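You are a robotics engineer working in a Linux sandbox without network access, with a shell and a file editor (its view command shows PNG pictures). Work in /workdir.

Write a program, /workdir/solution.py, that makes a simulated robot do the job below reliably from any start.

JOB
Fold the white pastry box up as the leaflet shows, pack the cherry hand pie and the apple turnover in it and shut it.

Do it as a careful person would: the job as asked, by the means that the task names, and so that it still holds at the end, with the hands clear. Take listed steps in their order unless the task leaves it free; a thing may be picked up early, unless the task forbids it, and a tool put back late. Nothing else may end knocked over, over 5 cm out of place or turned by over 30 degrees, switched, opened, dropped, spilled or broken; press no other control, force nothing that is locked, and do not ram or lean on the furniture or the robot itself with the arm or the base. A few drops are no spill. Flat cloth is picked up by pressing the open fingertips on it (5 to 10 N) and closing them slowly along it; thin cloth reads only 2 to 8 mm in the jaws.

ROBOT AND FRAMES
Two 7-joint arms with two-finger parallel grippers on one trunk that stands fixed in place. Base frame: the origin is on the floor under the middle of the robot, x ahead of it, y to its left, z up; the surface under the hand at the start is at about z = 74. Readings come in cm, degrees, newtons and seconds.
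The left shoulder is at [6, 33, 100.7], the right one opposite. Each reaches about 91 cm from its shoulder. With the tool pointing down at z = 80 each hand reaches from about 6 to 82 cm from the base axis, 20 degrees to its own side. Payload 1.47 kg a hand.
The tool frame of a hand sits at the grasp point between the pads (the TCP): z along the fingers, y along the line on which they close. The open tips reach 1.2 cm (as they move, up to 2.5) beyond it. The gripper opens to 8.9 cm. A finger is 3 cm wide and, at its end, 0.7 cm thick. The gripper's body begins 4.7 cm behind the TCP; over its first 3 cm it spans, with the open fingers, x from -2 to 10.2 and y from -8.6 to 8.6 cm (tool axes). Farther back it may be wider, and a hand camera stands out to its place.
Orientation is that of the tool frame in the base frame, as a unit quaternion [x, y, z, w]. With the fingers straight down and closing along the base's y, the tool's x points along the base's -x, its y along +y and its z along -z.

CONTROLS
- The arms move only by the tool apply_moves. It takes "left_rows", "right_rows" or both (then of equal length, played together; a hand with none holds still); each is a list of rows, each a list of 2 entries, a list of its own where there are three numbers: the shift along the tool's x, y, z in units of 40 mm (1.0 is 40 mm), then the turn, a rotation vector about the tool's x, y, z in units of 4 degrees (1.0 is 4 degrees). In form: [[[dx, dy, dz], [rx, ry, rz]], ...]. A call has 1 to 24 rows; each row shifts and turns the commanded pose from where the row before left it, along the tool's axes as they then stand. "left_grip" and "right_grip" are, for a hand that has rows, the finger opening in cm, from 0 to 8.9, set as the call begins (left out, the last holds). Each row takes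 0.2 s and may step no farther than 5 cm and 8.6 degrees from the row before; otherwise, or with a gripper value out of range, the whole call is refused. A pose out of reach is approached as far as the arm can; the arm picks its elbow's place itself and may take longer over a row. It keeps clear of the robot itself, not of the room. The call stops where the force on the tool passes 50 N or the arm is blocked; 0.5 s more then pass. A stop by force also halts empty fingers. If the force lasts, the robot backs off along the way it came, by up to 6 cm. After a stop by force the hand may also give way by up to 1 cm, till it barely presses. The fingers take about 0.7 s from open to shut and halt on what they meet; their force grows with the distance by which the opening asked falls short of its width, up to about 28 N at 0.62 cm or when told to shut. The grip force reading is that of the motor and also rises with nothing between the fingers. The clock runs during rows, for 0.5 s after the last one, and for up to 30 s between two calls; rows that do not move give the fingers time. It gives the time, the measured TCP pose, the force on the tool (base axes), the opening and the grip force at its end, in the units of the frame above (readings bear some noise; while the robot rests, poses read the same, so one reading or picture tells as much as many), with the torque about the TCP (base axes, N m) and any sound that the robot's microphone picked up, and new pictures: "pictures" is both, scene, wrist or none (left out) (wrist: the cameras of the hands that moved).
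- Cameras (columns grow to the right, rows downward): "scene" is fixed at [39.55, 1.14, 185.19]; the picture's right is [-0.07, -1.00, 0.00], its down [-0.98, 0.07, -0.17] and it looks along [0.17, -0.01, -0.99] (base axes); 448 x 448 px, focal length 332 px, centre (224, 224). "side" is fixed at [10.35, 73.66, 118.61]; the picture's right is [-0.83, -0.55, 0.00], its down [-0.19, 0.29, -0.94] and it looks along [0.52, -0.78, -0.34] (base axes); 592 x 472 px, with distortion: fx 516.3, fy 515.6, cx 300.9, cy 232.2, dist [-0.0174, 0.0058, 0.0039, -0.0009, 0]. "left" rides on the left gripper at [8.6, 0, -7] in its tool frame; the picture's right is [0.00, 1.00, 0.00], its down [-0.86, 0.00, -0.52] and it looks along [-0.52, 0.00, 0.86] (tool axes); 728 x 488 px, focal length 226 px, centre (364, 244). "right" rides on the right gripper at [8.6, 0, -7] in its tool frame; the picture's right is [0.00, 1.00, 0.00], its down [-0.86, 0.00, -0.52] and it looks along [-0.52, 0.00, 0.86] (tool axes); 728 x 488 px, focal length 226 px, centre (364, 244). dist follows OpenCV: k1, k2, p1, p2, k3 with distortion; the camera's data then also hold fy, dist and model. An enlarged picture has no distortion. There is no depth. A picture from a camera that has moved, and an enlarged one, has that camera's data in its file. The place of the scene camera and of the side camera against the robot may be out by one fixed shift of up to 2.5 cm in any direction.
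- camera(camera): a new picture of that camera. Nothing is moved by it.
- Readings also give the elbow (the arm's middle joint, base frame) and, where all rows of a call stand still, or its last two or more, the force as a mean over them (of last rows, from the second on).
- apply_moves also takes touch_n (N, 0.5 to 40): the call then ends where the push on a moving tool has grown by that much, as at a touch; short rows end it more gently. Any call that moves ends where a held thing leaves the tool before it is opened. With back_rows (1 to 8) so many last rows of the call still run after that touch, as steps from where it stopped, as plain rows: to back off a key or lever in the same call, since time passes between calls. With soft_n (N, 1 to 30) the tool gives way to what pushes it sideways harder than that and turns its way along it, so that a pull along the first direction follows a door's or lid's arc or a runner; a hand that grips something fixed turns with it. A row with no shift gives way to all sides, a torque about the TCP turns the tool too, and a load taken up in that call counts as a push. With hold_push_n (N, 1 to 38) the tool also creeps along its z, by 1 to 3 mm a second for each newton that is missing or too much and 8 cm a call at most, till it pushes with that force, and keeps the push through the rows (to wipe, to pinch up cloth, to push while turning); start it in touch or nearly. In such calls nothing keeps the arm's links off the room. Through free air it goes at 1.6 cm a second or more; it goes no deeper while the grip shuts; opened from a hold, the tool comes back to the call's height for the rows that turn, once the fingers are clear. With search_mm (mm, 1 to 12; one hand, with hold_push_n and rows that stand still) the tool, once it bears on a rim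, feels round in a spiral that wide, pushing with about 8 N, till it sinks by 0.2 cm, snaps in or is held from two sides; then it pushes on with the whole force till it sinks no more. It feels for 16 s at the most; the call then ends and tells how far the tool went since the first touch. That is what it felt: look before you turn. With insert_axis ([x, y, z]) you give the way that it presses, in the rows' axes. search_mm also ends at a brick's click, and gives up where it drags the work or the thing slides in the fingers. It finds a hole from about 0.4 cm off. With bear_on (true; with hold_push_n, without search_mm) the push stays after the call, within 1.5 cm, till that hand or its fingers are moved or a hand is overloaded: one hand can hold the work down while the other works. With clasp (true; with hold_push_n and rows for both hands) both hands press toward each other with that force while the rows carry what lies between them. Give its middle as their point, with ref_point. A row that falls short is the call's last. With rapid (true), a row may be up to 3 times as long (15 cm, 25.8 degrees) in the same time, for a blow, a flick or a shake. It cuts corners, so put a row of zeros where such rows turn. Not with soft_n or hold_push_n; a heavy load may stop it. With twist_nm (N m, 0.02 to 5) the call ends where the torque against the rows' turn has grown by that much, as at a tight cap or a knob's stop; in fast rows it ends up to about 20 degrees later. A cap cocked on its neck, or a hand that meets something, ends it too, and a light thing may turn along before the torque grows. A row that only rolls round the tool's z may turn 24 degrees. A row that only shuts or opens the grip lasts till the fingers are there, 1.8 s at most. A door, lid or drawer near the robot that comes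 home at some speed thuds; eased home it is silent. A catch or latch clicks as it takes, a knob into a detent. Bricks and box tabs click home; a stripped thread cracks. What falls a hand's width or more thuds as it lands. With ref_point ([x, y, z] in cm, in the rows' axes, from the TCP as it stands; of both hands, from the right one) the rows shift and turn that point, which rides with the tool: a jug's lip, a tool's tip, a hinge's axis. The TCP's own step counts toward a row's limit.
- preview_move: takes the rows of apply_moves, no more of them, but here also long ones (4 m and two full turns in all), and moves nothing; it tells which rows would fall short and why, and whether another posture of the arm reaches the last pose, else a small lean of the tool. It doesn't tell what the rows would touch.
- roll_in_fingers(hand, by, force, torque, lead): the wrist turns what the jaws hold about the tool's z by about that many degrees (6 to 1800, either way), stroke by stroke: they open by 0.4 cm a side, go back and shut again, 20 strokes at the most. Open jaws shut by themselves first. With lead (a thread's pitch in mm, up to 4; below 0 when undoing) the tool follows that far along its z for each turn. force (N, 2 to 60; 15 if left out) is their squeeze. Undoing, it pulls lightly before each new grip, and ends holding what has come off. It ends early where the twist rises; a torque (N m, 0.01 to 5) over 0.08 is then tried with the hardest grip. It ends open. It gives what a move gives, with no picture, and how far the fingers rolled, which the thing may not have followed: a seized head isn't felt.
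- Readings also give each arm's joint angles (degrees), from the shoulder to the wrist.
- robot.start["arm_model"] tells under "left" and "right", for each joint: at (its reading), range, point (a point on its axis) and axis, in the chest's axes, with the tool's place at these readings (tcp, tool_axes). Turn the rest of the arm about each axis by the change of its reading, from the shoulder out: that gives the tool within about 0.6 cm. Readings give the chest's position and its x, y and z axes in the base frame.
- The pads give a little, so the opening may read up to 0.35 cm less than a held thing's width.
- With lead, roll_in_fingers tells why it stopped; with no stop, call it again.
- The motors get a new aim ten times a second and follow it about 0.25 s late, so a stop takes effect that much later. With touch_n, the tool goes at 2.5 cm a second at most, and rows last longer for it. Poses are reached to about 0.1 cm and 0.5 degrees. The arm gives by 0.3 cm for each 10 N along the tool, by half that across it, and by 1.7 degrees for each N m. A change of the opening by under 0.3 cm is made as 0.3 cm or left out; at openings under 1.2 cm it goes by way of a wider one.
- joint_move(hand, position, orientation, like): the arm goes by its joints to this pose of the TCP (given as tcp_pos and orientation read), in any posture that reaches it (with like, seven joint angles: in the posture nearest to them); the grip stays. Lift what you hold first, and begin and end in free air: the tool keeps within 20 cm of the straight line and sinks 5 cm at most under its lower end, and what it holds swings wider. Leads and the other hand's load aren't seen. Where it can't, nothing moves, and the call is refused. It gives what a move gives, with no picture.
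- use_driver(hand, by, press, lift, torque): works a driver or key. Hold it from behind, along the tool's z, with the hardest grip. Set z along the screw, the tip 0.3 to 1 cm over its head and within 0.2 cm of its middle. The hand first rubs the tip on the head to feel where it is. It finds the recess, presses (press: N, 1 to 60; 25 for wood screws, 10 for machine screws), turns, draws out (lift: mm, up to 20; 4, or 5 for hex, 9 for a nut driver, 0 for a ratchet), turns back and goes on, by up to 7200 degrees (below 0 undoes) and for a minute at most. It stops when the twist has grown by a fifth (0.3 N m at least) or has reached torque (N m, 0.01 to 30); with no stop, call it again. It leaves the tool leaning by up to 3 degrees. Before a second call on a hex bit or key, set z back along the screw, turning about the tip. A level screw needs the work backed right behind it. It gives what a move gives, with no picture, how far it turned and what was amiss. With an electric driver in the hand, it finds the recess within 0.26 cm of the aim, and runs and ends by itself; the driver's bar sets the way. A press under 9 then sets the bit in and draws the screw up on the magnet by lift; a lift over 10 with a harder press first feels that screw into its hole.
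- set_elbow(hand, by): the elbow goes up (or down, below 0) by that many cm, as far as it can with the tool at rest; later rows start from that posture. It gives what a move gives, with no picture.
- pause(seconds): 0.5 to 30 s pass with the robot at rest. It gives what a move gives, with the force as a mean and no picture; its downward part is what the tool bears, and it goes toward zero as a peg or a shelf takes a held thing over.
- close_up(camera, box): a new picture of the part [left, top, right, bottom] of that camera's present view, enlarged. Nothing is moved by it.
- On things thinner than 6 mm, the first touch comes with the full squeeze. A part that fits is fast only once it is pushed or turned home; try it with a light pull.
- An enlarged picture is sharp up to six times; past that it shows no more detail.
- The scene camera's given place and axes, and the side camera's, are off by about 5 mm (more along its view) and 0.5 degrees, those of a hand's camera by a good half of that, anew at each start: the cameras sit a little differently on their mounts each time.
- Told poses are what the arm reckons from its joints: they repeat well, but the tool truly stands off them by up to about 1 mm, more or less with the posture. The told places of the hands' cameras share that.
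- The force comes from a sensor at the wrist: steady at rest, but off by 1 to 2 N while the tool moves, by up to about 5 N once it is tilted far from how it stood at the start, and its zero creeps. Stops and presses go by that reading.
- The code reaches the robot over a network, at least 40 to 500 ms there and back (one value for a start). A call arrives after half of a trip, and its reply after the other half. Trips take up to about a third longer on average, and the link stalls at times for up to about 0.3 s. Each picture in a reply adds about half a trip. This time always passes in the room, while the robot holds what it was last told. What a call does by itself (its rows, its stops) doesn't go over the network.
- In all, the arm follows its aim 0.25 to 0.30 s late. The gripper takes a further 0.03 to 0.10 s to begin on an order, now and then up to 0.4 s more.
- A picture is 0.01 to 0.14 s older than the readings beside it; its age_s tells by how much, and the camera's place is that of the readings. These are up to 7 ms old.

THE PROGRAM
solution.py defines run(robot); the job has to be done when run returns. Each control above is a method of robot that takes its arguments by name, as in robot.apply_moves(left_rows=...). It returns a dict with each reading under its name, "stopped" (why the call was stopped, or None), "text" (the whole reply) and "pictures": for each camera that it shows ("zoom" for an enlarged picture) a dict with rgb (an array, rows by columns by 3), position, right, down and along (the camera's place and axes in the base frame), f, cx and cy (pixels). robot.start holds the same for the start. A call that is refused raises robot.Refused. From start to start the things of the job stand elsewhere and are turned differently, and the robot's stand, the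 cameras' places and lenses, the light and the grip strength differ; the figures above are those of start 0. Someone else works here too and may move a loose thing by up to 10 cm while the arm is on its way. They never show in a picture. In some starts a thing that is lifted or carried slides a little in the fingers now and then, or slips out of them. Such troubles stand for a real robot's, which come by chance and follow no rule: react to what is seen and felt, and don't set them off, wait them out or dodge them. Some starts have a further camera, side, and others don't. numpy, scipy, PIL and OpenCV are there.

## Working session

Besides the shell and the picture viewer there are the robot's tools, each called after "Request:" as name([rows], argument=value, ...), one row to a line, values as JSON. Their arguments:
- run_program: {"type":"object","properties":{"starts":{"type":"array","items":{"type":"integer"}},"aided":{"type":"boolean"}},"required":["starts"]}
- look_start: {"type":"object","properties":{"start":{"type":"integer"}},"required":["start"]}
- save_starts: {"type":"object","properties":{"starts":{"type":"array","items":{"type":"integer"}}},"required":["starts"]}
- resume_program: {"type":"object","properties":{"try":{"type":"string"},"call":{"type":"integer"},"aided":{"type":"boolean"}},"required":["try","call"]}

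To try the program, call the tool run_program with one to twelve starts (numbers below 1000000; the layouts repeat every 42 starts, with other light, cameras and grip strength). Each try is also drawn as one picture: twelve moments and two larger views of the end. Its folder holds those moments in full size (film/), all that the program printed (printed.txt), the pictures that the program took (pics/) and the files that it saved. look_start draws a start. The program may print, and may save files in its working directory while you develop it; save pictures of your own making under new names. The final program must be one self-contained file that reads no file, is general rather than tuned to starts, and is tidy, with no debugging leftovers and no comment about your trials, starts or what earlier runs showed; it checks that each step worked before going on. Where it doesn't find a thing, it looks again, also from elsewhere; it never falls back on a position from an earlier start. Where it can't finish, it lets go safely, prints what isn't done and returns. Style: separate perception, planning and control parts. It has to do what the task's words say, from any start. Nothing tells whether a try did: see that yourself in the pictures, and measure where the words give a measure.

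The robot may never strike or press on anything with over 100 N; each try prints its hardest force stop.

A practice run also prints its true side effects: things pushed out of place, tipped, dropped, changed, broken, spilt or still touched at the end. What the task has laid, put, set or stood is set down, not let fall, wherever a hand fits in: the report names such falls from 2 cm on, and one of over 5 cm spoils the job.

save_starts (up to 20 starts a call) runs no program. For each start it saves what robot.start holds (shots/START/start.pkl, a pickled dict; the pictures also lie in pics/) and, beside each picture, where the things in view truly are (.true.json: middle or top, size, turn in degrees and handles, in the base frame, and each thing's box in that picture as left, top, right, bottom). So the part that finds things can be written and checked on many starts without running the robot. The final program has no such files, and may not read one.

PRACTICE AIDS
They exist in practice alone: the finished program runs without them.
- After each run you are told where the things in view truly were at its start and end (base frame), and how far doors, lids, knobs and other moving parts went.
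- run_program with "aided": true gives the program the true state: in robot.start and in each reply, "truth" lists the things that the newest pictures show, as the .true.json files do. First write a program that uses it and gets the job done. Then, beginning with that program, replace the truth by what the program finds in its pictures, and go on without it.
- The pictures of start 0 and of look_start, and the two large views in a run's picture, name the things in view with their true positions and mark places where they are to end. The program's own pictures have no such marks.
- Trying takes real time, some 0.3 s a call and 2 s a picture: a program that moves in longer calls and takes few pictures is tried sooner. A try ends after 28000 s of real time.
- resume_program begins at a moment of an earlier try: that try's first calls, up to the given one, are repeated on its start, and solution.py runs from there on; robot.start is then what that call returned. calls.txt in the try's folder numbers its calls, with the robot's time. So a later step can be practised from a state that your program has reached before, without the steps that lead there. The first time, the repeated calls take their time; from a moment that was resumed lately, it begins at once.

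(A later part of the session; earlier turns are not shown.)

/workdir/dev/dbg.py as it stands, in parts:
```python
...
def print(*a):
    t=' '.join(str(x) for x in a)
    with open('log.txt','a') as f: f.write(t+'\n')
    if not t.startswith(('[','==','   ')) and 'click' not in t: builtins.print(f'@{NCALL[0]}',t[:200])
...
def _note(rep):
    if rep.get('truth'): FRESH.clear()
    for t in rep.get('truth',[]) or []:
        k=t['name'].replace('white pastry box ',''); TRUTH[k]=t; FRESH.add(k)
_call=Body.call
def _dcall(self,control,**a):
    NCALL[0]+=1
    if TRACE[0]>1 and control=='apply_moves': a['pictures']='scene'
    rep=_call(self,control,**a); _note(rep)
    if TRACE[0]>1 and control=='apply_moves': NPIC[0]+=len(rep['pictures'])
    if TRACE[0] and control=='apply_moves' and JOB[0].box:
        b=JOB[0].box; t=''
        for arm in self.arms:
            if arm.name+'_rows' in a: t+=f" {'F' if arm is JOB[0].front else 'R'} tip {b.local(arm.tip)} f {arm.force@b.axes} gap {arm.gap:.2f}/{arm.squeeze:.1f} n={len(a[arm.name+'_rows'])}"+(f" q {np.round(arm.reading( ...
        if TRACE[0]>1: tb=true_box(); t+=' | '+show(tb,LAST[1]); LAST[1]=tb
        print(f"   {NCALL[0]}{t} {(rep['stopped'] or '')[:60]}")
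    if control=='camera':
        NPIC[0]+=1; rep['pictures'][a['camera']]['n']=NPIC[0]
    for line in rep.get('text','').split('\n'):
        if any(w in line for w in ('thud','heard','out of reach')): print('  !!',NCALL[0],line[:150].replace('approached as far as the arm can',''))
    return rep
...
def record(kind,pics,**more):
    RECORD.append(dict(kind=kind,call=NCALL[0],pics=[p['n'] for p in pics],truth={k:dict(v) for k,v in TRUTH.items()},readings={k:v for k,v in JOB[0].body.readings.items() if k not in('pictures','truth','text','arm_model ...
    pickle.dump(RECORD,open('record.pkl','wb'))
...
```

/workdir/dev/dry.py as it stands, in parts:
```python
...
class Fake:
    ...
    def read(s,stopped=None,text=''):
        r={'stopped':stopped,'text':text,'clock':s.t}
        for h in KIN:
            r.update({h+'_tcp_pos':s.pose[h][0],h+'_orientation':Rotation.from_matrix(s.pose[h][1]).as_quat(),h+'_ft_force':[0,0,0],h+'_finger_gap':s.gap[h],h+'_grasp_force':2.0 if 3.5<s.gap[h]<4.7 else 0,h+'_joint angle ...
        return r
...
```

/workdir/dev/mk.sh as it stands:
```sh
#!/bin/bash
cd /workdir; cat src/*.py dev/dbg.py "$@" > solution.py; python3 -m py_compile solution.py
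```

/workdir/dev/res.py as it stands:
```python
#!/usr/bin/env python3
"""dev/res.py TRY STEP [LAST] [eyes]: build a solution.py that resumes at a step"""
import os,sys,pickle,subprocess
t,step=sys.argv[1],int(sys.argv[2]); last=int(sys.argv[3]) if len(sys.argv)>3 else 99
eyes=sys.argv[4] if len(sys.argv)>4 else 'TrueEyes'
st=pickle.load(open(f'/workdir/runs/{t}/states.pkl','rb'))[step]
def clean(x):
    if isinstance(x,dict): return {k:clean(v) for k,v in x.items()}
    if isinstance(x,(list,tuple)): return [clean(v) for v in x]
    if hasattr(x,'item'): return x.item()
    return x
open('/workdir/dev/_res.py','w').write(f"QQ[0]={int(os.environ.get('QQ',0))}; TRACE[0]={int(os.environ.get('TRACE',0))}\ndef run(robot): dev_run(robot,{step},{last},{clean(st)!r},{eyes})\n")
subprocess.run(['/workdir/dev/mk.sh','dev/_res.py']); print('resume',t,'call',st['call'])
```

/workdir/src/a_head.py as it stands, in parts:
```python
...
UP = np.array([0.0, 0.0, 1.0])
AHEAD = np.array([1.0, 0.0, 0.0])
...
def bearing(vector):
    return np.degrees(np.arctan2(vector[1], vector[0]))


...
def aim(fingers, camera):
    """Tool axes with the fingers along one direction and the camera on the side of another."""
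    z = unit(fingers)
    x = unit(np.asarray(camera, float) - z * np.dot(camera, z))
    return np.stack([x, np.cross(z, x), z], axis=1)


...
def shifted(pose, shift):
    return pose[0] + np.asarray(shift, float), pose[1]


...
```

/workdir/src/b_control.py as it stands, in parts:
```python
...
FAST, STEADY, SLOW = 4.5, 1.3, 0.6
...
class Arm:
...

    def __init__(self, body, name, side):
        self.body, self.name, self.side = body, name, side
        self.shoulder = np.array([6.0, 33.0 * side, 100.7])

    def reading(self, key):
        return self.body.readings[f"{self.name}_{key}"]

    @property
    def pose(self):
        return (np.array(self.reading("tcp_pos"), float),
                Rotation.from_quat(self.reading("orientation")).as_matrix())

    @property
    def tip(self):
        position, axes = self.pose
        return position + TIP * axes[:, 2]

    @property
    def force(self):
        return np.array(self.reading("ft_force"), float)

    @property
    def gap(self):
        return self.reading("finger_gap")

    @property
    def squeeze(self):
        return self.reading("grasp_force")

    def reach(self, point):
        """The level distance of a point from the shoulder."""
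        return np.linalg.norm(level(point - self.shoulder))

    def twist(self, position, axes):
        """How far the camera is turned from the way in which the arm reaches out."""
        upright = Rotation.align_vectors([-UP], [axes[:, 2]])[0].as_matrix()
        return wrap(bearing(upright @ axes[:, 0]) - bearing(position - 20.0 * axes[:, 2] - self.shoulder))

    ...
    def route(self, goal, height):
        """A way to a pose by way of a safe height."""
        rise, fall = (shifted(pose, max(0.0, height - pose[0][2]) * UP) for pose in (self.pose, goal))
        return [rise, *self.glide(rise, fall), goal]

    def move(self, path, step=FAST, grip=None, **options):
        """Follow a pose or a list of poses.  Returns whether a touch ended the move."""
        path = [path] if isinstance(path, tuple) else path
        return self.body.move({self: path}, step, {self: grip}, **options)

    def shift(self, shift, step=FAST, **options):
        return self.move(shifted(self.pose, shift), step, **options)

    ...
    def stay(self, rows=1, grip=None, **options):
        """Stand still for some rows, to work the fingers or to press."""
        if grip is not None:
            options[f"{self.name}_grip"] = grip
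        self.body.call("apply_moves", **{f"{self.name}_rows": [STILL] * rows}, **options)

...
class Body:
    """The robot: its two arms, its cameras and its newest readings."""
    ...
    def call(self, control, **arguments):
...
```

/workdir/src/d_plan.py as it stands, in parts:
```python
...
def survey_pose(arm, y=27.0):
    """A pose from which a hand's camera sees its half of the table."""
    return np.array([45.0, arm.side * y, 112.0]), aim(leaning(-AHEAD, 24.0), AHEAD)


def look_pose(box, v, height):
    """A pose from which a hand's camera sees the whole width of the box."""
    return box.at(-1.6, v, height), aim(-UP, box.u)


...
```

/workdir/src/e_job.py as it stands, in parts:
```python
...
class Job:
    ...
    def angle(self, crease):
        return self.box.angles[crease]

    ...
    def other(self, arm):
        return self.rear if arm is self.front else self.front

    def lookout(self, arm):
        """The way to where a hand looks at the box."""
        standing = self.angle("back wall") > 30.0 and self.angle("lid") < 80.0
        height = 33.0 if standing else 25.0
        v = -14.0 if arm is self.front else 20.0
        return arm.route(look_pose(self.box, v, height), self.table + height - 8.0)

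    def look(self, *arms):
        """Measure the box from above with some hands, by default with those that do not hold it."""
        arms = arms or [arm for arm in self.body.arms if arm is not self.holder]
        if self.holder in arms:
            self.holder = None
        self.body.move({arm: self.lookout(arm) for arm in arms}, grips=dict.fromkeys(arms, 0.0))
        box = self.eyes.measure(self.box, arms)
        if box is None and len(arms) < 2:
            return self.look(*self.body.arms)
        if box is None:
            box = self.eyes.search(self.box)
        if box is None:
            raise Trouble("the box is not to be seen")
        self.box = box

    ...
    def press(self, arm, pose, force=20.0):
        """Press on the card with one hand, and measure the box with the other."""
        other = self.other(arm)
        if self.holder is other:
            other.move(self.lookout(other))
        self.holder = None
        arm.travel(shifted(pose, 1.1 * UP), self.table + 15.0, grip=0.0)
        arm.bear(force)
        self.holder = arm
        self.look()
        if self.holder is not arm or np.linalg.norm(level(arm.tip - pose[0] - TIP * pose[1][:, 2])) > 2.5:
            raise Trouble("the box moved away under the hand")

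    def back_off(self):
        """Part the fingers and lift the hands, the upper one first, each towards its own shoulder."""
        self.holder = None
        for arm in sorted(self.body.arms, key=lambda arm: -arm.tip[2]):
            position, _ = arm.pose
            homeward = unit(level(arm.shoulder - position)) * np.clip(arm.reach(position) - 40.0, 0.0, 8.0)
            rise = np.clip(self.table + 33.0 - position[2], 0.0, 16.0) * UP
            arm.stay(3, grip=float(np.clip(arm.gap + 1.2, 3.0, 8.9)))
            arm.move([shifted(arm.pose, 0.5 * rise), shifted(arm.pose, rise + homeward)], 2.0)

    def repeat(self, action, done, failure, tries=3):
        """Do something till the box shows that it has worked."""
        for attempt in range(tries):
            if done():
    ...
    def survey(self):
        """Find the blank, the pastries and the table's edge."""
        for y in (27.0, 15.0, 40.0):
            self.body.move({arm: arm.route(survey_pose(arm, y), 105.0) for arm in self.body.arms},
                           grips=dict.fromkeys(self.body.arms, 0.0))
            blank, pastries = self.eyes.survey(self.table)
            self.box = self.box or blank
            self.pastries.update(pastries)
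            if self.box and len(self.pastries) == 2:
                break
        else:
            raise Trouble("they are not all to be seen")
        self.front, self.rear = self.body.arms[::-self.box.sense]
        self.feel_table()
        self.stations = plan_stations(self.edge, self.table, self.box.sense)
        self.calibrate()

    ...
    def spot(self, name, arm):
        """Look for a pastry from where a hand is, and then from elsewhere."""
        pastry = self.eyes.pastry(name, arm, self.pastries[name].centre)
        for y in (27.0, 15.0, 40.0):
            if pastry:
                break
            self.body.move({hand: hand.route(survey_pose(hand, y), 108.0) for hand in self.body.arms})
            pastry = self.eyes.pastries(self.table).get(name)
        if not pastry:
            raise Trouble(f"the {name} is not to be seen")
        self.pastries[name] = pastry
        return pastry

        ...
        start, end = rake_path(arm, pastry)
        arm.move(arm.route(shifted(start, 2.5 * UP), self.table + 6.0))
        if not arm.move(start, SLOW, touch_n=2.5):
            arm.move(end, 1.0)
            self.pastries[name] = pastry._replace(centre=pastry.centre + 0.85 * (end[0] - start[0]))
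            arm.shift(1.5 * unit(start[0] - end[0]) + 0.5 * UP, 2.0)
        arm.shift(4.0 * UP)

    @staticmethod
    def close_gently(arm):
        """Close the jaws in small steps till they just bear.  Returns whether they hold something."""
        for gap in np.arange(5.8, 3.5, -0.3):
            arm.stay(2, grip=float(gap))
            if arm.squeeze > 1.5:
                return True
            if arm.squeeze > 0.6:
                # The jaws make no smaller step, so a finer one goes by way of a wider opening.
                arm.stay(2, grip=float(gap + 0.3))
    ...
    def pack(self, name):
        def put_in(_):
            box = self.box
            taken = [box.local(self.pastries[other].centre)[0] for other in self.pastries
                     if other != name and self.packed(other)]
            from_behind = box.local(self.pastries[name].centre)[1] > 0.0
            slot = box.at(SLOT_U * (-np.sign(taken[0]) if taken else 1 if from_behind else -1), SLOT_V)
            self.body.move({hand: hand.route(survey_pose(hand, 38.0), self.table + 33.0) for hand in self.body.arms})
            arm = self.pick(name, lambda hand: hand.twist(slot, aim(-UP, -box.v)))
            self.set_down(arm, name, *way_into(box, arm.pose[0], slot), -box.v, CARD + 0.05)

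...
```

```bash
cd /workdir; d=runs/044_start18; grep -E "^   2(2[4-9]|3[0-9]|4[0-2]) |!!" $d/log.txt | cut -c1-200; sed -n '228,240p' runs/041_start18/calls.txt | cut -c1-250
```

```text
   224 F tip [ 0.1 -4.   1. ] f [ 0.3 -0.2  0.2] gap 0.00/23.0 n=3 q [ 12   3 -38 152  33  42  36] 
   225 F tip [ 0.1 -3.8  0.7] f [-6.5 -2.7 22.4] gap 0.00/22.0 n=4 q [ 12   4 -38 152  34  41  35] 
   226 F tip [ 0.1 -3.8  0.7] f [-0.6  0.4 21.9] gap 0.00/22.0 n=3 q [ 12   3 -38 152  35  40  34] 
   227 R tip [-1.6 19.9 22.4] f [-0.3  0.3 -0.8] gap 0.00/22.2 n=1 q [52 21 10 87 -4 73 63] 
   229 R tip [-13.5  32.4  -1.1] f [-0.1 -0.4 -0.4] gap 0.00/23.2 n=14 q [105  38 -46 163 -28 -56  30] 
   230 R tip [-13.3  32.4  -2.5] f [-0.   0.2 -0.3] gap 0.00/23.0 n=3 q [103  42 -43 161 -26 -60  30] 
   231 R tip [-12.   17.1  16.5] f [ 0.2  0.8 -0.7] gap 0.00/22.0 n=24 q [ 78   2  -8 140  -6   0   6] 
   232 R tip [-12.    9.4  17.9] f [-0.1  0.4 -0.7] gap 0.00/23.2 n=22 q [ 80  12  -7 124  -6   6  10] 
   233 R tip [-12.4  26.    9.4] f [ 0.  -0.1 -0.2] gap 0.00/22.8 n=21 q [ 71   2  -6 159  -9 -19   4] 
   234 R tip [-15.4  31.    9.3] f [-0.2  0.1 -0.1] gap 0.00/23.0 n=2 q [ 72  -8  -2 170   1 -21  -1] 
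   235 R tip [-1.5 19.9 22.6] f [-0.1  0.2 -0.5] gap 0.00/22.8 n=14 q [60 20  0 87  0 73 60] 
   237 R tip [11.9 32.1 11.4] f [-0.2 -0.  -0.4] gap 4.99/0.1 n=10 q [ 30  20  -8 126  95  58 -52] 
   238 R tip [12.  25.6  8.3] f [ 0.1  0.5 -0.2] gap 4.99/0.0 n=5 q [ 34  28  -3 118 102  53 -54] 
   239 R tip [12.  25.6  8.3] f [-0.6  1.3  0.3] gap 0.19/24.4 n=1 q [ 34  28  -3 118 102  53 -54] 
   240 R tip [ 9.1 24.2 11.1] f [0.2 0.6 0.3] gap 0.19/24.2 n=18 q [  38   22   -4  123  104   50 -136] 
   241 R tip [11.  24.7 10.2] f [-0.5  0.1 -0.1] gap 0.19/24.0 n=7 q [ 37  25  -4 120 102  52 -95] 
   242 R tip [11.1 24.7 10.2] f [-0.2 -0.2 -0.4] gap 3.49/0.0 n=2 q [ 37  25  -4 120 102  52 -95] 
228 441.0 s camera
229 445.2 s apply_moves
230 446.5 s apply_moves
231 452.0 s apply_moves
232 457.1 s apply_moves
233 462.9 s apply_moves
234 464.0 s apply_moves
235 466.9 s apply_moves
236 468.6 s apply_moves
237 469.5 s apply_moves
238 471.0 s apply_moves
239 472.7 s apply_moves
```

```bash
cd /workdir; python3 - <<'E'
import pickle,numpy as np
for s in (0,2,7,9,10,18):
    R=pickle.load(open(f'runs/041_start{s}/record.pkl','rb'))
    print('start',s); last={}
    for r in R:
        if r['kind']!='measure': continue
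        t=''
        for h in ('left','right'):
            q=np.round(r['readings'][h+'_joint angles']).astype(int)
            if r['readings'][h+'_tcp_pos'][2]>95:
                odd=(abs(q[4])>80,abs(q[2])>70)
                if odd!=last.get(h,(False,False)): t+=f' {h} {q.tolist()}'
                last[h]=odd
        if t: print('  ',r['call'],t)
E
```

```text
start 0
   98  left [-82, 18, 114, 120, -18, 68, 41]
   239  left [-4, 25, 60, 94, -22, 75, 60]
   277  left [-94, -20, 131, 95, 15, 72, 35]
start 2
start 7
start 9
start 10
   153  left [-33, 48, 96, 102, 132, -87, -109]
   177  right [153, 21, -135, 128, 16, 68, 8]
   193  right [88, -27, -57, 126, -24, 71, 41]
start 18
```

```bash
cd /workdir; python3 - <<'E'
s=open('src/b_control.py').read()
s=s.replace('''    def move(self, path, step=FAST, grip=None, **options):
        """Follow a pose''','''    @property
    def wrist_bent_back(self):
        return self.reading("joint angles")[5] < 10.0

    @property
    def contorted(self):
        angles = self.reading("joint angles")
        return self.wrist_bent_back or abs(angles[2]) > 70.0 or abs(angles[4]) > 70.0

    def straighten(self, pose):
        """Go to a pose in free air by the joints, so that the elbow ends up and the wrist is not flipped."""
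        position, axes = pose
        outward = bearing(position - 20.0 * axes[:, 2] - self.shoulder)
        like = [-self.side * outward, 15.0, 0.0, 100.0, 0.0, 70.0, self.side * self.twist(*pose)]
        try:
            self.body.call("joint_move", hand=self.name, position=position.tolist(),
                           orientation=Rotation.from_matrix(axes).as_quat().tolist(), like=[float(a) for a in like])
        except Trouble as trouble:
            print(f"The {self.name} arm keeps its posture, as {trouble}.")

    def move(self, path, step=FAST, grip=None, **options):
        """Follow a pose''')
s=s.replace('''    @staticmethod
    def stops_along(''','''    def withdraw(self, goals, height):
        """Take some hands, with their fingers shut, to poses high over the work."""
        for arm, goal in goals.items():
            if arm.wrist_bent_back:
                arm.shift(max(0.0, goal[0][2] - arm.pose[0][2]) * UP)
                arm.straighten(goal)
        self.move({arm: arm.route(goal, height) for arm, goal in goals.items()}, grips=dict.fromkeys(goals, 0.0))
        for arm, goal in goals.items():
            if arm.contorted:
                arm.straighten(goal)

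    @staticmethod
    def stops_along(''')
open('src/b_control.py','w').write(s)
s=open('src/e_job.py').read()
s=s.replace('''    def lookout(self, arm):
        """The way to where a hand looks at the box."""
        standing = self.angle("back wall") > 30.0 and self.angle("lid") < 80.0
        height = 33.0 if standing else 25.0
        v = -14.0 if arm is self.front else 20.0
        return arm.route(look_pose(self.box, v, height), self.table + height - 8.0)
''','''    def withdraw(self, *arms):
        """Take some hands to where they look at the box."""
        standing = self.angle("back wall") > 30.0 and self.angle("lid") < 80.0
        height = 33.0 if standing else 25.0
        if self.holder in arms:
            self.holder = None
        self.body.withdraw({arm: look_pose(self.box, -14.0 if arm is self.front else 20.0, height) for arm in arms},
                           self.table + height - 8.0)
''')
s=s.replace('''        if self.holder in arms:
            self.holder = None
        self.body.move({arm: self.lookout(arm) for arm in arms}, grips=dict.fromkeys(arms, 0.0))
        box =''','''        self.withdraw(*arms)
        box =''')
s=s.replace('''            other.move(self.lookout(other))
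''','''            self.withdraw(other)
''')
s=s.replace('''            arm.move([shifted(arm.pose, 0.5 * rise), shifted(arm.pose, rise + homeward)], 2.0)
''','''            try:
                arm.move([shifted(arm.pose, 0.5 * rise), shifted(arm.pose, rise + homeward)], 2.0)
            except Trouble:
                arm.straighten((position + rise + homeward, aim(-UP, AHEAD)))
''')
s=s.replace('''            self.body.move({arm: arm.route(survey_pose(arm, y), 105.0) for arm in self.body.arms},
                           grips=dict.fromkeys(self.body.arms, 0.0))
''','''            self.body.withdraw({arm: survey_pose(arm, y) for arm in self.body.arms}, 105.0)
''')
s=s.replace('''            self.body.move({hand: hand.route(survey_pose(hand, y), 108.0) for hand in self.body.arms})
''','''            self.body.withdraw({hand: survey_pose(hand, y) for hand in self.body.arms}, self.table + 33.0)
''')
s=s.replace('''            self.body.move({hand: hand.route(survey_pose(hand, 38.0), self.table + 33.0) for hand in self.body.arms})
''','''            self.body.withdraw({hand: survey_pose(hand, 38.0) for hand in self.body.arms}, self.table + 33.0)
''')
open('src/e_job.py','w').write(s)
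s=open('dev/dbg.py').read()
s=s.replace("""    if control=='camera':
""","""    if control=='joint_move':
        print(f"[{NCALL[0]}] joint_move {a['hand']} {np.round(q0).astype(int)} -> {np.round(rep[a['hand']+'_joint angles']).astype(int)} dt {rep['clock']-t0:.1f} {rep['stopped'] or ''}")
    if control=='camera':
""").replace("""    rep=_call(self,control,**a); _note(rep)
""","""    if control=='joint_move': q0=self.readings[a['hand']+'_joint angles']; t0=self.readings['clock']
    rep=_call(self,control,**a); _note(rep)
""")
open('dev/dbg.py','w').write(s)
E
grep -n lookout src/*.py; QQ=1 TRACE=2 dev/res.py 041_start9 9
```

```text
resume 041_start9 call 319
```

Request:
resume_program(try="041_start9", call=319, aided=true)

```text
start 9: the program ran to its end; ended at 858 s after 75 calls; force stops 0; side effects: none; picture: runs/045_start9/film.png
truly, at the start (base frame, cm): white pastry box middle [62.1, 12.3, 74.1], turned 6.0 degrees; cherry hand pie middle [81.1, 45.8, 75.0], turned -148.0 degrees; white pastry box inside top [62.1, 12.4, 74.2], turned 6.0 degrees; apple turnover middle [56.6, -17.5, 75.0], turned -88.0 degrees; white pastry box left front ear middle [51.6, -0.5, 74.1], turned to -0.0 degrees (shut 90.0, open 0.0); white pastry box left side middle [50.4, 11.1, 74.1], turned to 0.0 degrees (shut 90.0, open 0.0); white pastry box wall top middle [63.6, -2.2, 74.1], turned to -0.0 degrees (shut 90.0, open 0.0); white pastry box inner wall middle [63.9, -5.1, 74.1], turned to -0.0 degrees (shut 90.0, open 0.0); white pastry box front wall middle [63.3, 0.7, 74.1], turned to -0.0 degrees (shut 90.0, open 0.0); white pastry box left back ear middle [49.2, 22.6, 74.1], turned to 0.0 degrees (shut 90.0, open 0.0); white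 pastry box right front ear middle [75.0, 1.9, 74.1], turned to -0.0 degrees (shut 90.0, open 0.0); white pastry box back wall middle [60.9, 23.9, 74.1], turned to -0.0 degrees (shut 90.0, open 0.0); white pastry box right side middle [73.9, 13.5, 74.1], turned to 0.0 degrees (shut 90.0, open 0.0)
truly, at the end (base frame, cm): white pastry box middle [52.4, 2.5, 74.1], turned 2.0 degrees; cherry hand pie middle [56.3, 1.4, 75.2], turned 91.0 degrees; white pastry box inside top [52.4, 2.6, 74.2], turned 2.0 degrees; apple turnover middle [49.0, 1.3, 75.2], turned -89.0 degrees; white pastry box wall top middle [52.7, -6.3, 79.5], turned to 85.7 degrees (shut 90.0, open 0.0); white pastry box front wall middle [52.7, -6.5, 76.8], turned to 89.5 degrees (shut 90.0, open 0.0); white pastry box inner wall middle [52.7, -6.0, 76.9], turned to 93.5 degrees (shut 90.0, open 0.0); white pastry box lid flap middle [52.6, -5.6, 76.8], turned to 86.6 degrees (shut 90.0, open 0.0); white pastry box left front ear middle [46.5, -6.4, 76.7], turned to 89.6 degrees (shut 90.0, open 0.0); white pastry box right front ear middle [58.8, -6.1, 76.7], turned to 89.6 degrees (shut 90.0, open 0.0); white pastry box lid middle [52.4, 3.0, 79.3], turned to 93.3 degrees (shut 90.0, open 0.0); white pastry box back wall middle [52.1, 11.6, 76.8], turned to 87.9 degrees (shut 90.0, open 0.0); white pastry box left back ear middle [46.0, 11.0, 76.7], turned to 89.8 degrees (shut 90.0, open 0.0); white pastry box right back ear middle [58.3, 11.4, 76.7], turned to 89.6 degrees (shut 90.0, open 0.0); white pastry box left lid wing middle [43.8, 2.5, 77.2], turned to 94.1 degrees (shut 90.0, open 0.0); white pastry box left side middle [43.4, 2.2, 76.8], turned to 91.1 degrees (shut 90.0, open 0.0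)
truly, parts that move: white pastry box left front ear turns from 90 (shut) to 0 (open) degrees: -0 at the start, -70.3 to 147.3 on the way, 89.6 at the end; white pastry box left side turns from 90 (shut) to 0 (open) degrees: 0 at the start, 0 to 160.9 on the way, 91.1 at the end; white pastry box wall top turns from 90 (shut) to 0 (open) degrees: -0 at the start, -0.1 to 89.9 on the way, 85.7 at the end; white pastry box inner wall turns from 90 (shut) to 0 (open) degrees: -0 at the start, -0 to 136.8 on the way, 93.5 at the end; white pastry box front wall turns from 90 (shut) to 0 (open) degrees: -0 at the start, -0.1 to 90.5 on the way, 89.5 at the end; white pastry box left back ear turns from 90 (shut) to 0 (open) degrees: 0 at the start, -70.2 to 166.9 on the way, 89.8 at the end; white pastry box right front ear turns from 90 (shut) to 0 (open) degrees: -0 at the start, -73.2 to 147.1 on the way, 89.6 at the end; white pastry box back wall turns from 90 (shut) to 0 (open) degrees: -0 at the start, -0 to 90.5 on the way, 87.9 at the end
@337 The cherry hand pie was not carried all the way, as a move was stopped: stopped in row 13 (left hand): the held thing left the tool; the commanded pose is now the measured one.
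@394 DONE
```

```bash
cd /workdir; d=$(ls -d runs/*_start9 | tail -1); cat $d/log.txt | cut -c1-230 | grep -vE "gap [45]\.[0-9]+/0\.[0-5] n=2" | head -90
```

```text
== 9 packing the cherry hand pie @319
   320 R tip [-3.  35.8 35.7] f [0.5 0.2 0.9] gap 0.00/22.7 n=9 q [-29 -36  14 131  16  62 -20] F tip [ -9.6 -39.8  35.6] f [-0.4 -0.2 -0.2] gap 0.00/22.6 n=9 q [ 20 -38 -21 131 -15  62   5] | (52.0,2.5,95) NFE=90 FFE=90 NBE=91 FB
   321 R tip [28.4 40.4 13. ] f [ 0.4 -0.1  1. ] gap 2.99/0.1 n=12 q [-22  39  16  82 -14  42   8] | (52.0,2.5,95)  
   323 R tip [39.1 41.1  4. ] f [-0.1  0.4  0.2] gap 2.99/0.0 n=4 q [-16  62   9  67 -19  14  12] | (52.0,2.5,95)  
   324 R tip [39.  41.1  1.7] f [0.1 0.5 0.6] gap 2.99/0.0 n=4 q [-16  65   8  66 -19  12  13] | (52.0,2.5,95)  
   325 R tip [26.4 40.1  1.7] f [1.1 0.6 2.8] gap 2.99/0.1 n=13 q [-10  43  -3 107 -21 -10  20] | (52.0,2.5,95) FS=89 
   326 R tip [27.9 40.2  2.1] f [0.  0.4 1. ] gap 2.99/0.0 n=1 q [-12  44  -1 104 -21  -7  19] | (52.0,2.5,95)  
   327 R tip [27.9 40.1  6.1] f [-0.2  0.4  0.4] gap 2.99/0.0 n=1 q [-14  39   2 105 -21  -3  18] | (52.0,2.5,95)  
   328 R tip [22.  39.8 10.1] f [0.6 0.  0.8] gap 7.20/0.0 n=7 q [-18  43  12  73  -9  65  27] | (52.0,2.5,95)  
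   330 R tip [22.7 38.5  3.1] f [0.6 0.1 0.8] gap 7.20/0.1 n=4 q [-13  49   6  74  -6  58  51] | (52.0,2.5,95)  
   331 R tip [22.7 38.4  0.1] f [0.4 0.6 0.9] gap 7.20/0.0 n=5 q [-13  51   6  75  -6  54  50] | (52.0,2.5,95)  
   336 R tip [22.7 38.4  0.2] f [0.3 0.2 1.9] gap 4.65/1.6 n=2 q [-13  51   6  75  -6  54  50] | (52.0,2.5,95)  
The cherry hand pie was not carried all the way, as a move was stopped: stopped in row 13 (left hand): the held thing left the tool; the commanded pose is now the measured one.
   339 R tip [19.4 20.5 12.3] f [ 0.2 -0.   0.7] gap 5.59/0.1 n=5 q [-10  40  26  76 -18  67 -10] | (52.0,2.5,95)  
   341 R tip [-2.8 35.9 35.8] f [0.4 0.1 0.7] gap 0.00/22.8 n=14 q [-28 -36  13 131  16  62 -21] F tip [ -9.5 -39.8  35.8] f [-0.5 -0.3 -0.3] gap 0.00/23.0 n=14 q [ 20 -38 -21 131 -15  61   5] | (52.0,2.5,95)  
   342 R tip [19.7 20.9 10.2] f [0.7 0.5 1.1] gap 7.20/0.1 n=9 q [-10  42  25  78 -18  64 -10] | (52.0,2.5,95)  
   344 R tip [19.5 20.9  3.2] f [0.4 0.8 0.5] gap 7.20/0.1 n=3 q [-11  47  25  81 -21  57  -8] | (52.0,2.5,95)  
   345 R tip [19.6 20.9  0.2] f [0.2 0.5 0.9] gap 7.20/0.0 n=6 q [-10  50  24  81 -23  54  -8] | (52.0,2.5,95) NS=89 
   350 R tip [19.6 20.9  0.2] f [0.2 0.4 1.5] gap 4.60/1.7 n=2 q [-10  50  24  81 -23  54  -8] | (52.0,2.5,95)  
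   351 R tip [ 3.7 -0.8  7.1] f [0.4 0.4 0. ] gap 4.60/0.7 n=23 q [ -1  38  40  96 -29  57 -35] | (52.0,2.5,95)  
   352 R tip [ 3.6 -0.9  0.4] f [0.4 0.3 0.4] gap 4.60/1.4 n=7 q [  2  44  36  98 -33  50 -32] | (52.0,2.5,95)  
   354 R tip [ 3.6 -0.8 11.4] f [0.8 0.7 0.6] gap 5.59/0.1 n=5 q [ -3  34  43  94 -26  62 -37] | (52.0,2.5,95)  
== 10 packing the apple turnover @355
   356 R tip [-2.8 36.  35.6] f [ 0.1 -0.1  1.1] gap 0.00/21.1 n=17 q [-35 -37  18 131  21  62 -24] F tip [ -9.5 -39.8  35.7] f [-0.5 -0.2 -0.2] gap 0.00/22.9 n=17 q [ 20 -38 -20 131 -15  61   5] | (52.0,2.5,95)  
   357 F tip [ 12.6 -35.5  10.2] f [-0.3 -0.5 -0.2] gap 7.20/0.0 n=15 q [ 16  35 -20  87  13  60  83] | (52.0,2.5,95)  
   359 F tip [ 12.4 -35.7   3.1] f [-0.7 -0.5  0.1] gap 7.20/0.1 n=3 q [ 16  41 -18  90  15  52  82] | (52.0,2.5,95)  
   360 F tip [ 12.6 -35.6   0.3] f [-0.2 -0.1 -0.1] gap 7.20/0.0 n=5 q [ 15  44 -17  90  16  49  82] | (52.0,2.5,95)  
   364 F tip [ 12.6 -35.6   0.2] f [-0.3 -0.3 -0.4] gap 4.99/2.1 n=2 q [ 15  44 -17  90  16  49  82] | (52.0,2.5,95)  stopped in row 2 (right hand): the held thing left the tool;
   365 F tip [-2.6 -2.6  7.1] f [-0.2 -0.3 -0.7] gap 4.92/0.7 n=24 q [ 49  24 -14 109   7  48 117] | (52.0,2.5,95)  
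   366 F tip [-3.6 -0.9  7.2] f [-0.4 -0.2 -0.1] gap 4.92/0.3 n=1 q [ 51  24 -13 109   7  48 119] | (52.0,2.5,95)  
   367 F tip [-3.6 -0.7  0.4] f [-0.5 -0.1 -0.5] gap 4.92/0.8 n=7 q [ 50  31 -11 110   9  39 118] | (52.0,2.5,95)  
   369 F tip [-3.6 -0.7 11.4] f [-0.6 -0.   0.2] gap 5.91/0.0 n=5 q [ 51  20 -13 106   6  54 120] | (52.0,2.5,95)  
== 11 shutting the box @370
   371 R tip [-1.6 20.  30.5] f [0.5 0.3 0.3] gap 0.00/21.0 n=18 q [-35 -11  45 108   8  80  12] F tip [ -1.4 -14.   30.5] f [-0.6 -0.2 -0.1] gap 0.00/21.5 n=18 q [ 36   6 -12  94   1  81  19] | (52.0,2.5,95)  
[373] 803s (52.0,2.5,95) NS=89 FS=89 NFE=90 FFE=90 NBE=91 FBE=91 FW=90 WT=86 IW=93 BW=45 LID=36 FL=58 NW=94 FWG=97
   374 F tip [  0.  -11.7   3.6] f [0.3 0.6 0.3] gap 0.00/21.7 n=14 q [ 27  27 -16 118  66  53  48] | (52.0,2.5,95)  
   375 F tip [  0.  -11.8   2.1] f [0.1 0.3 0. ] gap 0.00/21.9 n=3 q [ 27  28 -16 118  68  52  46] | (52.0,2.5,95)  
   376 F tip [ -0.  -10.3   2. ] f [0.2 0.1 0. ] gap 0.00/21.7 n=3 q [ 28  29 -15 118  68  51  47] | (52.0,2.5,95)  
   377 R tip [ 0.  19.  16.2] f [1.3 0.7 0.3] gap 0.00/20.6 n=18 q [ -24    1   20  130   48   59 -118] | (52.0,2.5,95)  
   378 R tip [-0.  19.1 14.7] f [0.6 0.9 0.2] gap 0.00/20.8 n=3 q [ -24    2   20  131   49   57 -120] | (52.0,2.5,95)  
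   379 R tip [ 1.2  1.2 14. ] f [ 0.5 16.5 30.3] gap 0.00/22.1 n=24 q [ -5  13  32 120  20  38 -73] | (53.1,1.3,90) BW=81 LID=52 
   380 R tip [-0.  -0.6 10. ] f [0.7 0.9 0.7] gap 0.00/20.7 n=6 q [  0  18  30 119  14  34 -68] | (52.4,2.8,91) BW=90 LID=66 
   381 F tip [ -0.1 -14.3  12. ] f [0.3 0.3 0.1] gap 0.00/21.2 n=3 q [ 26  16 -19 119  55  59  57] | (52.4,2.8,91) NBE=94 
   382 F tip [ 0.1 -9.4 12.8] f [-0.2 -0.3 -0.4] gap 0.00/21.6 n=3 q [ 40  14 -19 115  32  50  86] | (52.4,2.8,91)  
   383 F tip [-0.  -9.3 10.7] f [-0.  -0.5  0.4] gap 0.00/21.4 n=9 q [ 39  16 -18 116  34  47  84] | (52.4,2.8,91) LID=69 
   384 R tip [ 0.  12.5  3.7] f [1.2 0.6 0.8] gap 0.00/21.1 n=7 q [ -14   17   28  132   34   29 -101] | (52.4,2.8,91)  
   385 R tip [ 0.  10.6  3.6] f [0.7 2.4 0.8] gap 0.00/21.0 n=4 q [-11  18  29 131  33  28 -98] | (52.4,2.7,91) BW=90 LID=65 FL=72 
   386 F tip [ 0.  -9.8  5.8] f [-0.3 -0.2 -0.1] gap 0.00/21.7 n=21 q [ 37  21 -16 118  39  42  78] | (52.4,2.5,92) LID=81 FL=95 
   387 F tip [  0.1 -11.8   6.1] f [-0.1 -0.2  0.1] gap 0.00/21.6 n=5 q [ 36  20 -16 119  38  43  76] | (52.4,2.5,92)  
   388 R tip [-0.  16.5 11.6] f [0.6 0.6 0.2] gap 0.00/20.4 n=3 q [ -18    4   26  132   33   44 -101] | (52.4,2.5,92)  
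   389 F tip [ -0.  -14.8  15.1] f [0.3 0.1 0. ] gap 0.00/21.9 n=3 q [ 35  10 -20 117  29  54  82] | (52.4,2.5,92)  
   390 F tip [ 0.  -6.   9.9] f [-0.4 -0.4 -0.1] gap 0.00/21.2 n=4 q [ 50  23 -20 106  10  53 111] | (52.4,2.5,92)  
   391 F tip [ 0.1 -6.   5.3] f [-0.3 -0.5  0.4] gap 0.00/21.4 n=16 q [ 49  27 -19 108  12  46 110] | (52.4,2.5,92) LID=93 FL=87 
   392 R tip [-1.6 20.  22.6] f [0.5 0.4 0.6] gap 0.00/20.2 n=18 q [-20  -8  32 120   5  66  16] F tip [ -1.7 -14.   22.4] f [-0.5 -0.4 -0.3] gap 0.00/22.5 n=18 q [ 38   6 -14 107   2  68  19] | (52.4,2.5,92)  
[394] 857s (52.4,2.5,92) 
DONE
```

```bash
cd /workdir; cat > dev/e30.py <<'E'
def run(robot):
    body=Body(robot); JOB[0]=type('J',(),{'box':None,'body':body})(); arm=min(body.arms,key=lambda a:a.pose[0][2])
    out=[]
    for gap in np.arange(5.3,4.15,-0.1):
        arm.stay(2,grip=float(gap+0.4)); o=arm.squeeze
        arm.stay(2,grip=float(gap)); r=[(arm.gap,arm.squeeze)]
        for k in range(2): arm.stay(3); r.append((arm.gap,arm.squeeze))
        builtins.print(f'{gap:.1f} open {o}',r)
        if arm.squeeze>8: break
E
dev/mk.sh dev/e30.py
```

```text
(no output)
```

Request:
resume_program(try="045_start9", call=331, aided=true)

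```text
start 9: the program ran to its end; ended at 788 s after 48 calls; force stops 0; side effects: pie cherry is still touched; picture: runs/046_start9/film.png
truly, at the start (base frame, cm): white pastry box middle [62.1, 12.3, 74.1], turned 6.0 degrees; cherry hand pie middle [81.1, 45.8, 75.0], turned -148.0 degrees; white pastry box inside top [62.1, 12.4, 74.2], turned 6.0 degrees; apple turnover middle [56.6, -17.5, 75.0], turned -88.0 degrees; white pastry box left front ear middle [51.6, -0.5, 74.1], turned to -0.0 degrees (shut 90.0, open 0.0); white pastry box left side middle [50.4, 11.1, 74.1], turned to 0.0 degrees (shut 90.0, open 0.0); white pastry box wall top middle [63.6, -2.2, 74.1], turned to -0.0 degrees (shut 90.0, open 0.0); white pastry box inner wall middle [63.9, -5.1, 74.1], turned to -0.0 degrees (shut 90.0, open 0.0); white pastry box front wall middle [63.3, 0.7, 74.1], turned to -0.0 degrees (shut 90.0, open 0.0); white pastry box left back ear middle [49.2, 22.6, 74.1], turned to 0.0 degrees (shut 90.0, open 0.0); white pastry box right front ear middle [75.0, 1.9, 74.1], turned to -0.0 degrees (shut 90.0, open 0.0); white pastry box back wall middle [60.9, 23.9, 74.1], turned to -0.0 degrees (shut 90.0, open 0.0); white pastry box right side middle [73.9, 13.5, 74.1], turned to 0.0 degrees (shut 90.0, open 0.0)
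truly, at the end (base frame, cm): white pastry box middle [52.0, 2.5, 74.1], turned 5.0 degrees; cherry hand pie middle [71.4, 42.8, 75.0], turned -124.0 degrees; white pastry box inside top [52.0, 2.6, 74.2], turned 5.0 degrees; apple turnover middle [67.6, -31.9, 75.0], turned -90.0 degrees; white pastry box right lid wing middle [59.4, 15.3, 87.1], turned to 96.8 degrees (shut 90.0, open 0.0); white pastry box right back ear middle [57.4, 11.6, 76.8], turned to 91.0 degrees (shut 90.0, open 0.0); white pastry box lid middle [50.7, 16.6, 86.4], turned to 35.7 degrees (shut 90.0, open 0.0); white pastry box back wall middle [51.0, 13.3, 76.0], turned to 44.9 degrees (shut 90.0, open 0.0); leaflet middle [91.0, 11.1, 87.3], turned -87.0 degrees; currants jar middle [102.5, 63.0, 80.2], turned -95.0 degrees; white pastry box lid flap middle [50.8, 16.3, 96.4], turned to 57.9 degrees (shut 90.0, open 0.0); white pastry box right side middle [61.1, 3.3, 76.8], turned to 89.2 degrees (shut 90.0, open 0.0); white pastry box left back ear middle [45.0, 10.5, 76.8], turned to 91.1 degrees (shut 90.0, open 0.0); white pastry box left lid wing middle [42.4, 13.8, 87.1], turned to 94.3 degrees (shut 90.0, open 0.0)
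truly, parts that move: white pastry box left front ear turns from 90 (shut) to 0 (open) degrees: -0 at the start, -0 to -0 on the way, -0 at the end; white pastry box left side turns from 90 (shut) to 0 (open) degrees: 0 at the start, 0 to 89.2 on the way, 89.2 at the end; white pastry box wall top turns from 90 (shut) to 0 (open) degrees: -0 at the start, -0 to 85.9 on the way, 85.9 at the end; white pastry box inner wall turns from 90 (shut) to 0 (open) degrees: -0 at the start, -0 to 93.4 on the way, 93.4 at the end; white pastry box front wall turns from 90 (shut) to 0 (open) degrees: -0 at the start, -0 to 89.5 on the way, 89.5 at the end; white pastry box left back ear turns from 90 (shut) to 0 (open) degrees: 0 at the start, 0 to 91.1 on the way, 91.1 at the end; white pastry box right front ear turns from 90 (shut) to 0 (open) degrees: -0 at the start, -0 to 89.6 on the way, 89.6 at the end; white pastry box back wall turns from 90 (shut) to 0 (open) degrees: -0 at the start, -0 to 44.9 on the way, 44.9 at the end
5.3 open 0.1 [(5.29, 0.1), (5.29, 0.0), (5.29, 0.1)]
5.2 open 0.1 [(5.2, 0.1), (5.2, 0.0), (5.2, 0.0)]
5.1 open 0.1 [(5.08, 0.0), (5.08, 0.0), (5.08, 0.1)]
5.0 open 0.0 [(4.99, 0.1), (4.99, 0.1), (4.99, 0.0)]
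4.9 open 0.1 [(4.88, 0.1), (4.88, 0.1), (4.88, 0.1)]
4.8 open 0.0 [(4.83, 0.6), (4.83, 0.7), (4.83, 1.5)]
4.7 open 0.0 [(4.55, 1.9), (4.6, 1.7), (4.6, 1.7)]
4.6 open 0.1 [(4.65, 1.3), (4.65, 1.6), (4.65, 0.9)]
4.5 open 0.0 [(4.6, 1.9), (4.6, 1.4), (4.6, 1.3)]
4.4 open 0.0 [(4.49, 1.7), (4.53, 2.0), (4.49, 3.0)]
4.3 open 2.0 [(4.44, 2.4), (4.44, 3.4), (4.44, 3.5)]
4.2 open 0.6 [(4.39, 6.1), (4.28, 2.6), (4.28, 2.8)]
```

Request:
resume_program(try="045_start9", call=360, aided=true)

```text
start 9: the program ran to its end; ended at 847 s after 48 calls; force stops 2, the hardest at 90 N; side effects: pie apple is still touched; picture: runs/047_start9/film.png
truly, at the start (base frame, cm): white pastry box middle [62.1, 12.3, 74.1], turned 6.0 degrees; cherry hand pie middle [81.1, 45.8, 75.0], turned -148.0 degrees; white pastry box inside top [62.1, 12.4, 74.2], turned 6.0 degrees; apple turnover middle [56.6, -17.5, 75.0], turned -88.0 degrees; white pastry box left front ear middle [51.6, -0.5, 74.1], turned to -0.0 degrees (shut 90.0, open 0.0); white pastry box left side middle [50.4, 11.1, 74.1], turned to 0.0 degrees (shut 90.0, open 0.0); white pastry box wall top middle [63.6, -2.2, 74.1], turned to -0.0 degrees (shut 90.0, open 0.0); white pastry box inner wall middle [63.9, -5.1, 74.1], turned to -0.0 degrees (shut 90.0, open 0.0); white pastry box front wall middle [63.3, 0.7, 74.1], turned to -0.0 degrees (shut 90.0, open 0.0); white pastry box left back ear middle [49.2, 22.6, 74.1], turned to 0.0 degrees (shut 90.0, open 0.0); white pastry box right front ear middle [75.0, 1.9, 74.1], turned to -0.0 degrees (shut 90.0, open 0.0); white pastry box back wall middle [60.9, 23.9, 74.1], turned to -0.0 degrees (shut 90.0, open 0.0); white pastry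 box right side middle [73.9, 13.5, 74.1], turned to 0.0 degrees (shut 90.0, open 0.0)
truly, at the end (base frame, cm): white pastry box middle [37.8, 7.7, 74.1], turned -57.0 degrees; cherry hand pie middle [68.6, 14.2, 75.0], turned 101.0 degrees; white pastry box inside top [37.9, 7.8, 74.2], turned -57.0 degrees; apple turnover middle [67.6, -32.0, 75.0], turned -90.0 degrees; white pastry box lid flap middle [51.3, 16.6, 95.9], turned to 57.8 degrees (shut 90.0, open 0.0); white pastry box right lid wing middle [53.7, 8.0, 86.9], turned to 96.7 degrees (shut 90.0, open 0.0); white pastry box lid middle [50.7, 16.2, 85.9], turned to 33.4 degrees (shut 90.0, open 0.0); cake flour bag middle [102.4, -41.7, 82.5], turned -83.0 degrees; white pastry box left lid wing middle [44.3, 22.3, 86.9], turned to 94.2 degrees (shut 90.0, open 0.0); white pastry box right side middle [42.8, 0.1, 76.8], turned to 90.3 degrees (shut 90.0, open 0.0); white pastry box right back ear middle [48.4, 7.3, 76.8], turned to 91.0 degrees (shut 90.0, open 0.0); leaflet middle [91.0, 11.1, 87.3], turned -87.0 degrees; white pastry box back wall middle [47.0, 13.8, 75.9], turned to 40.8 degrees (shut 90.0, open 0.0)
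truly, parts that move: white pastry box left front ear turns from 90 (shut) to 0 (open) degrees: -0 at the start, -0 to -0 on the way, -0 at the end; white pastry box left side turns from 90 (shut) to 0 (open) degrees: 0 at the start, 0 to 89.2 on the way, 89.2 at the end; white pastry box wall top turns from 90 (shut) to 0 (open) degrees: -0 at the start, -0 to 85.9 on the way, 85.5 at the end; white pastry box inner wall turns from 90 (shut) to 0 (open) degrees: -0 at the start, -0 to 93.7 on the way, 93.7 at the end; white pastry box front wall turns from 90 (shut) to 0 (open) degrees: -0 at the start, -0 to 89.5 on the way, 89.5 at the end; white pastry box left back ear turns from 90 (shut) to 0 (open) degrees: 0 at the start, 0 to 91.1 on the way, 91.1 at the end; white pastry box right front ear turns from 90 (shut) to 0 (open) degrees: -0 at the start, -0 to -0 on the way, -0 at the end; white pastry box back wall turns from 90 (shut) to 0 (open) degrees: -0 at the start, -0 to 44.9 on the way, 40.8 at the end
5.3 open 0.0 [(5.31, 0.1), (5.31, 0.1), (5.31, 0.0)]
5.2 open 0.1 [(5.2, 0.1), (5.2, 0.0), (5.2, 0.1)]
5.1 open 0.1 [(5.13, 0.2), (5.13, 0.0), (5.13, 0.2)]
5.0 open 0.0 [(5.04, 0.9), (5.04, 0.4), (5.04, 0.1)]
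4.9 open 0.1 [(4.97, 0.7), (4.97, 0.3), (4.97, 0.4)]
4.8 open 0.0 [(4.83, 1.4), (4.83, 1.7), (4.83, 2.2)]
4.7 open 0.1 [(4.81, 1.6), (4.81, 1.5), (4.81, 2.1)]
4.6 open 0.1 [(4.67, 3.7), (4.65, 2.8), (4.65, 2.6)]
4.5 open 1.2 [(4.6, 2.9), (4.6, 2.9), (4.6, 2.5)]
4.4 open 0.8 [(4.6, 6.4), (4.49, 2.4), (4.49, 3.0)]
4.3 open 0.8 [(4.44, 4.8), (4.39, 3.1), (4.39, 2.9)]
4.2 open 1.0 [(4.32, 3.8), (4.32, 3.8), (4.32, 3.7)]
```

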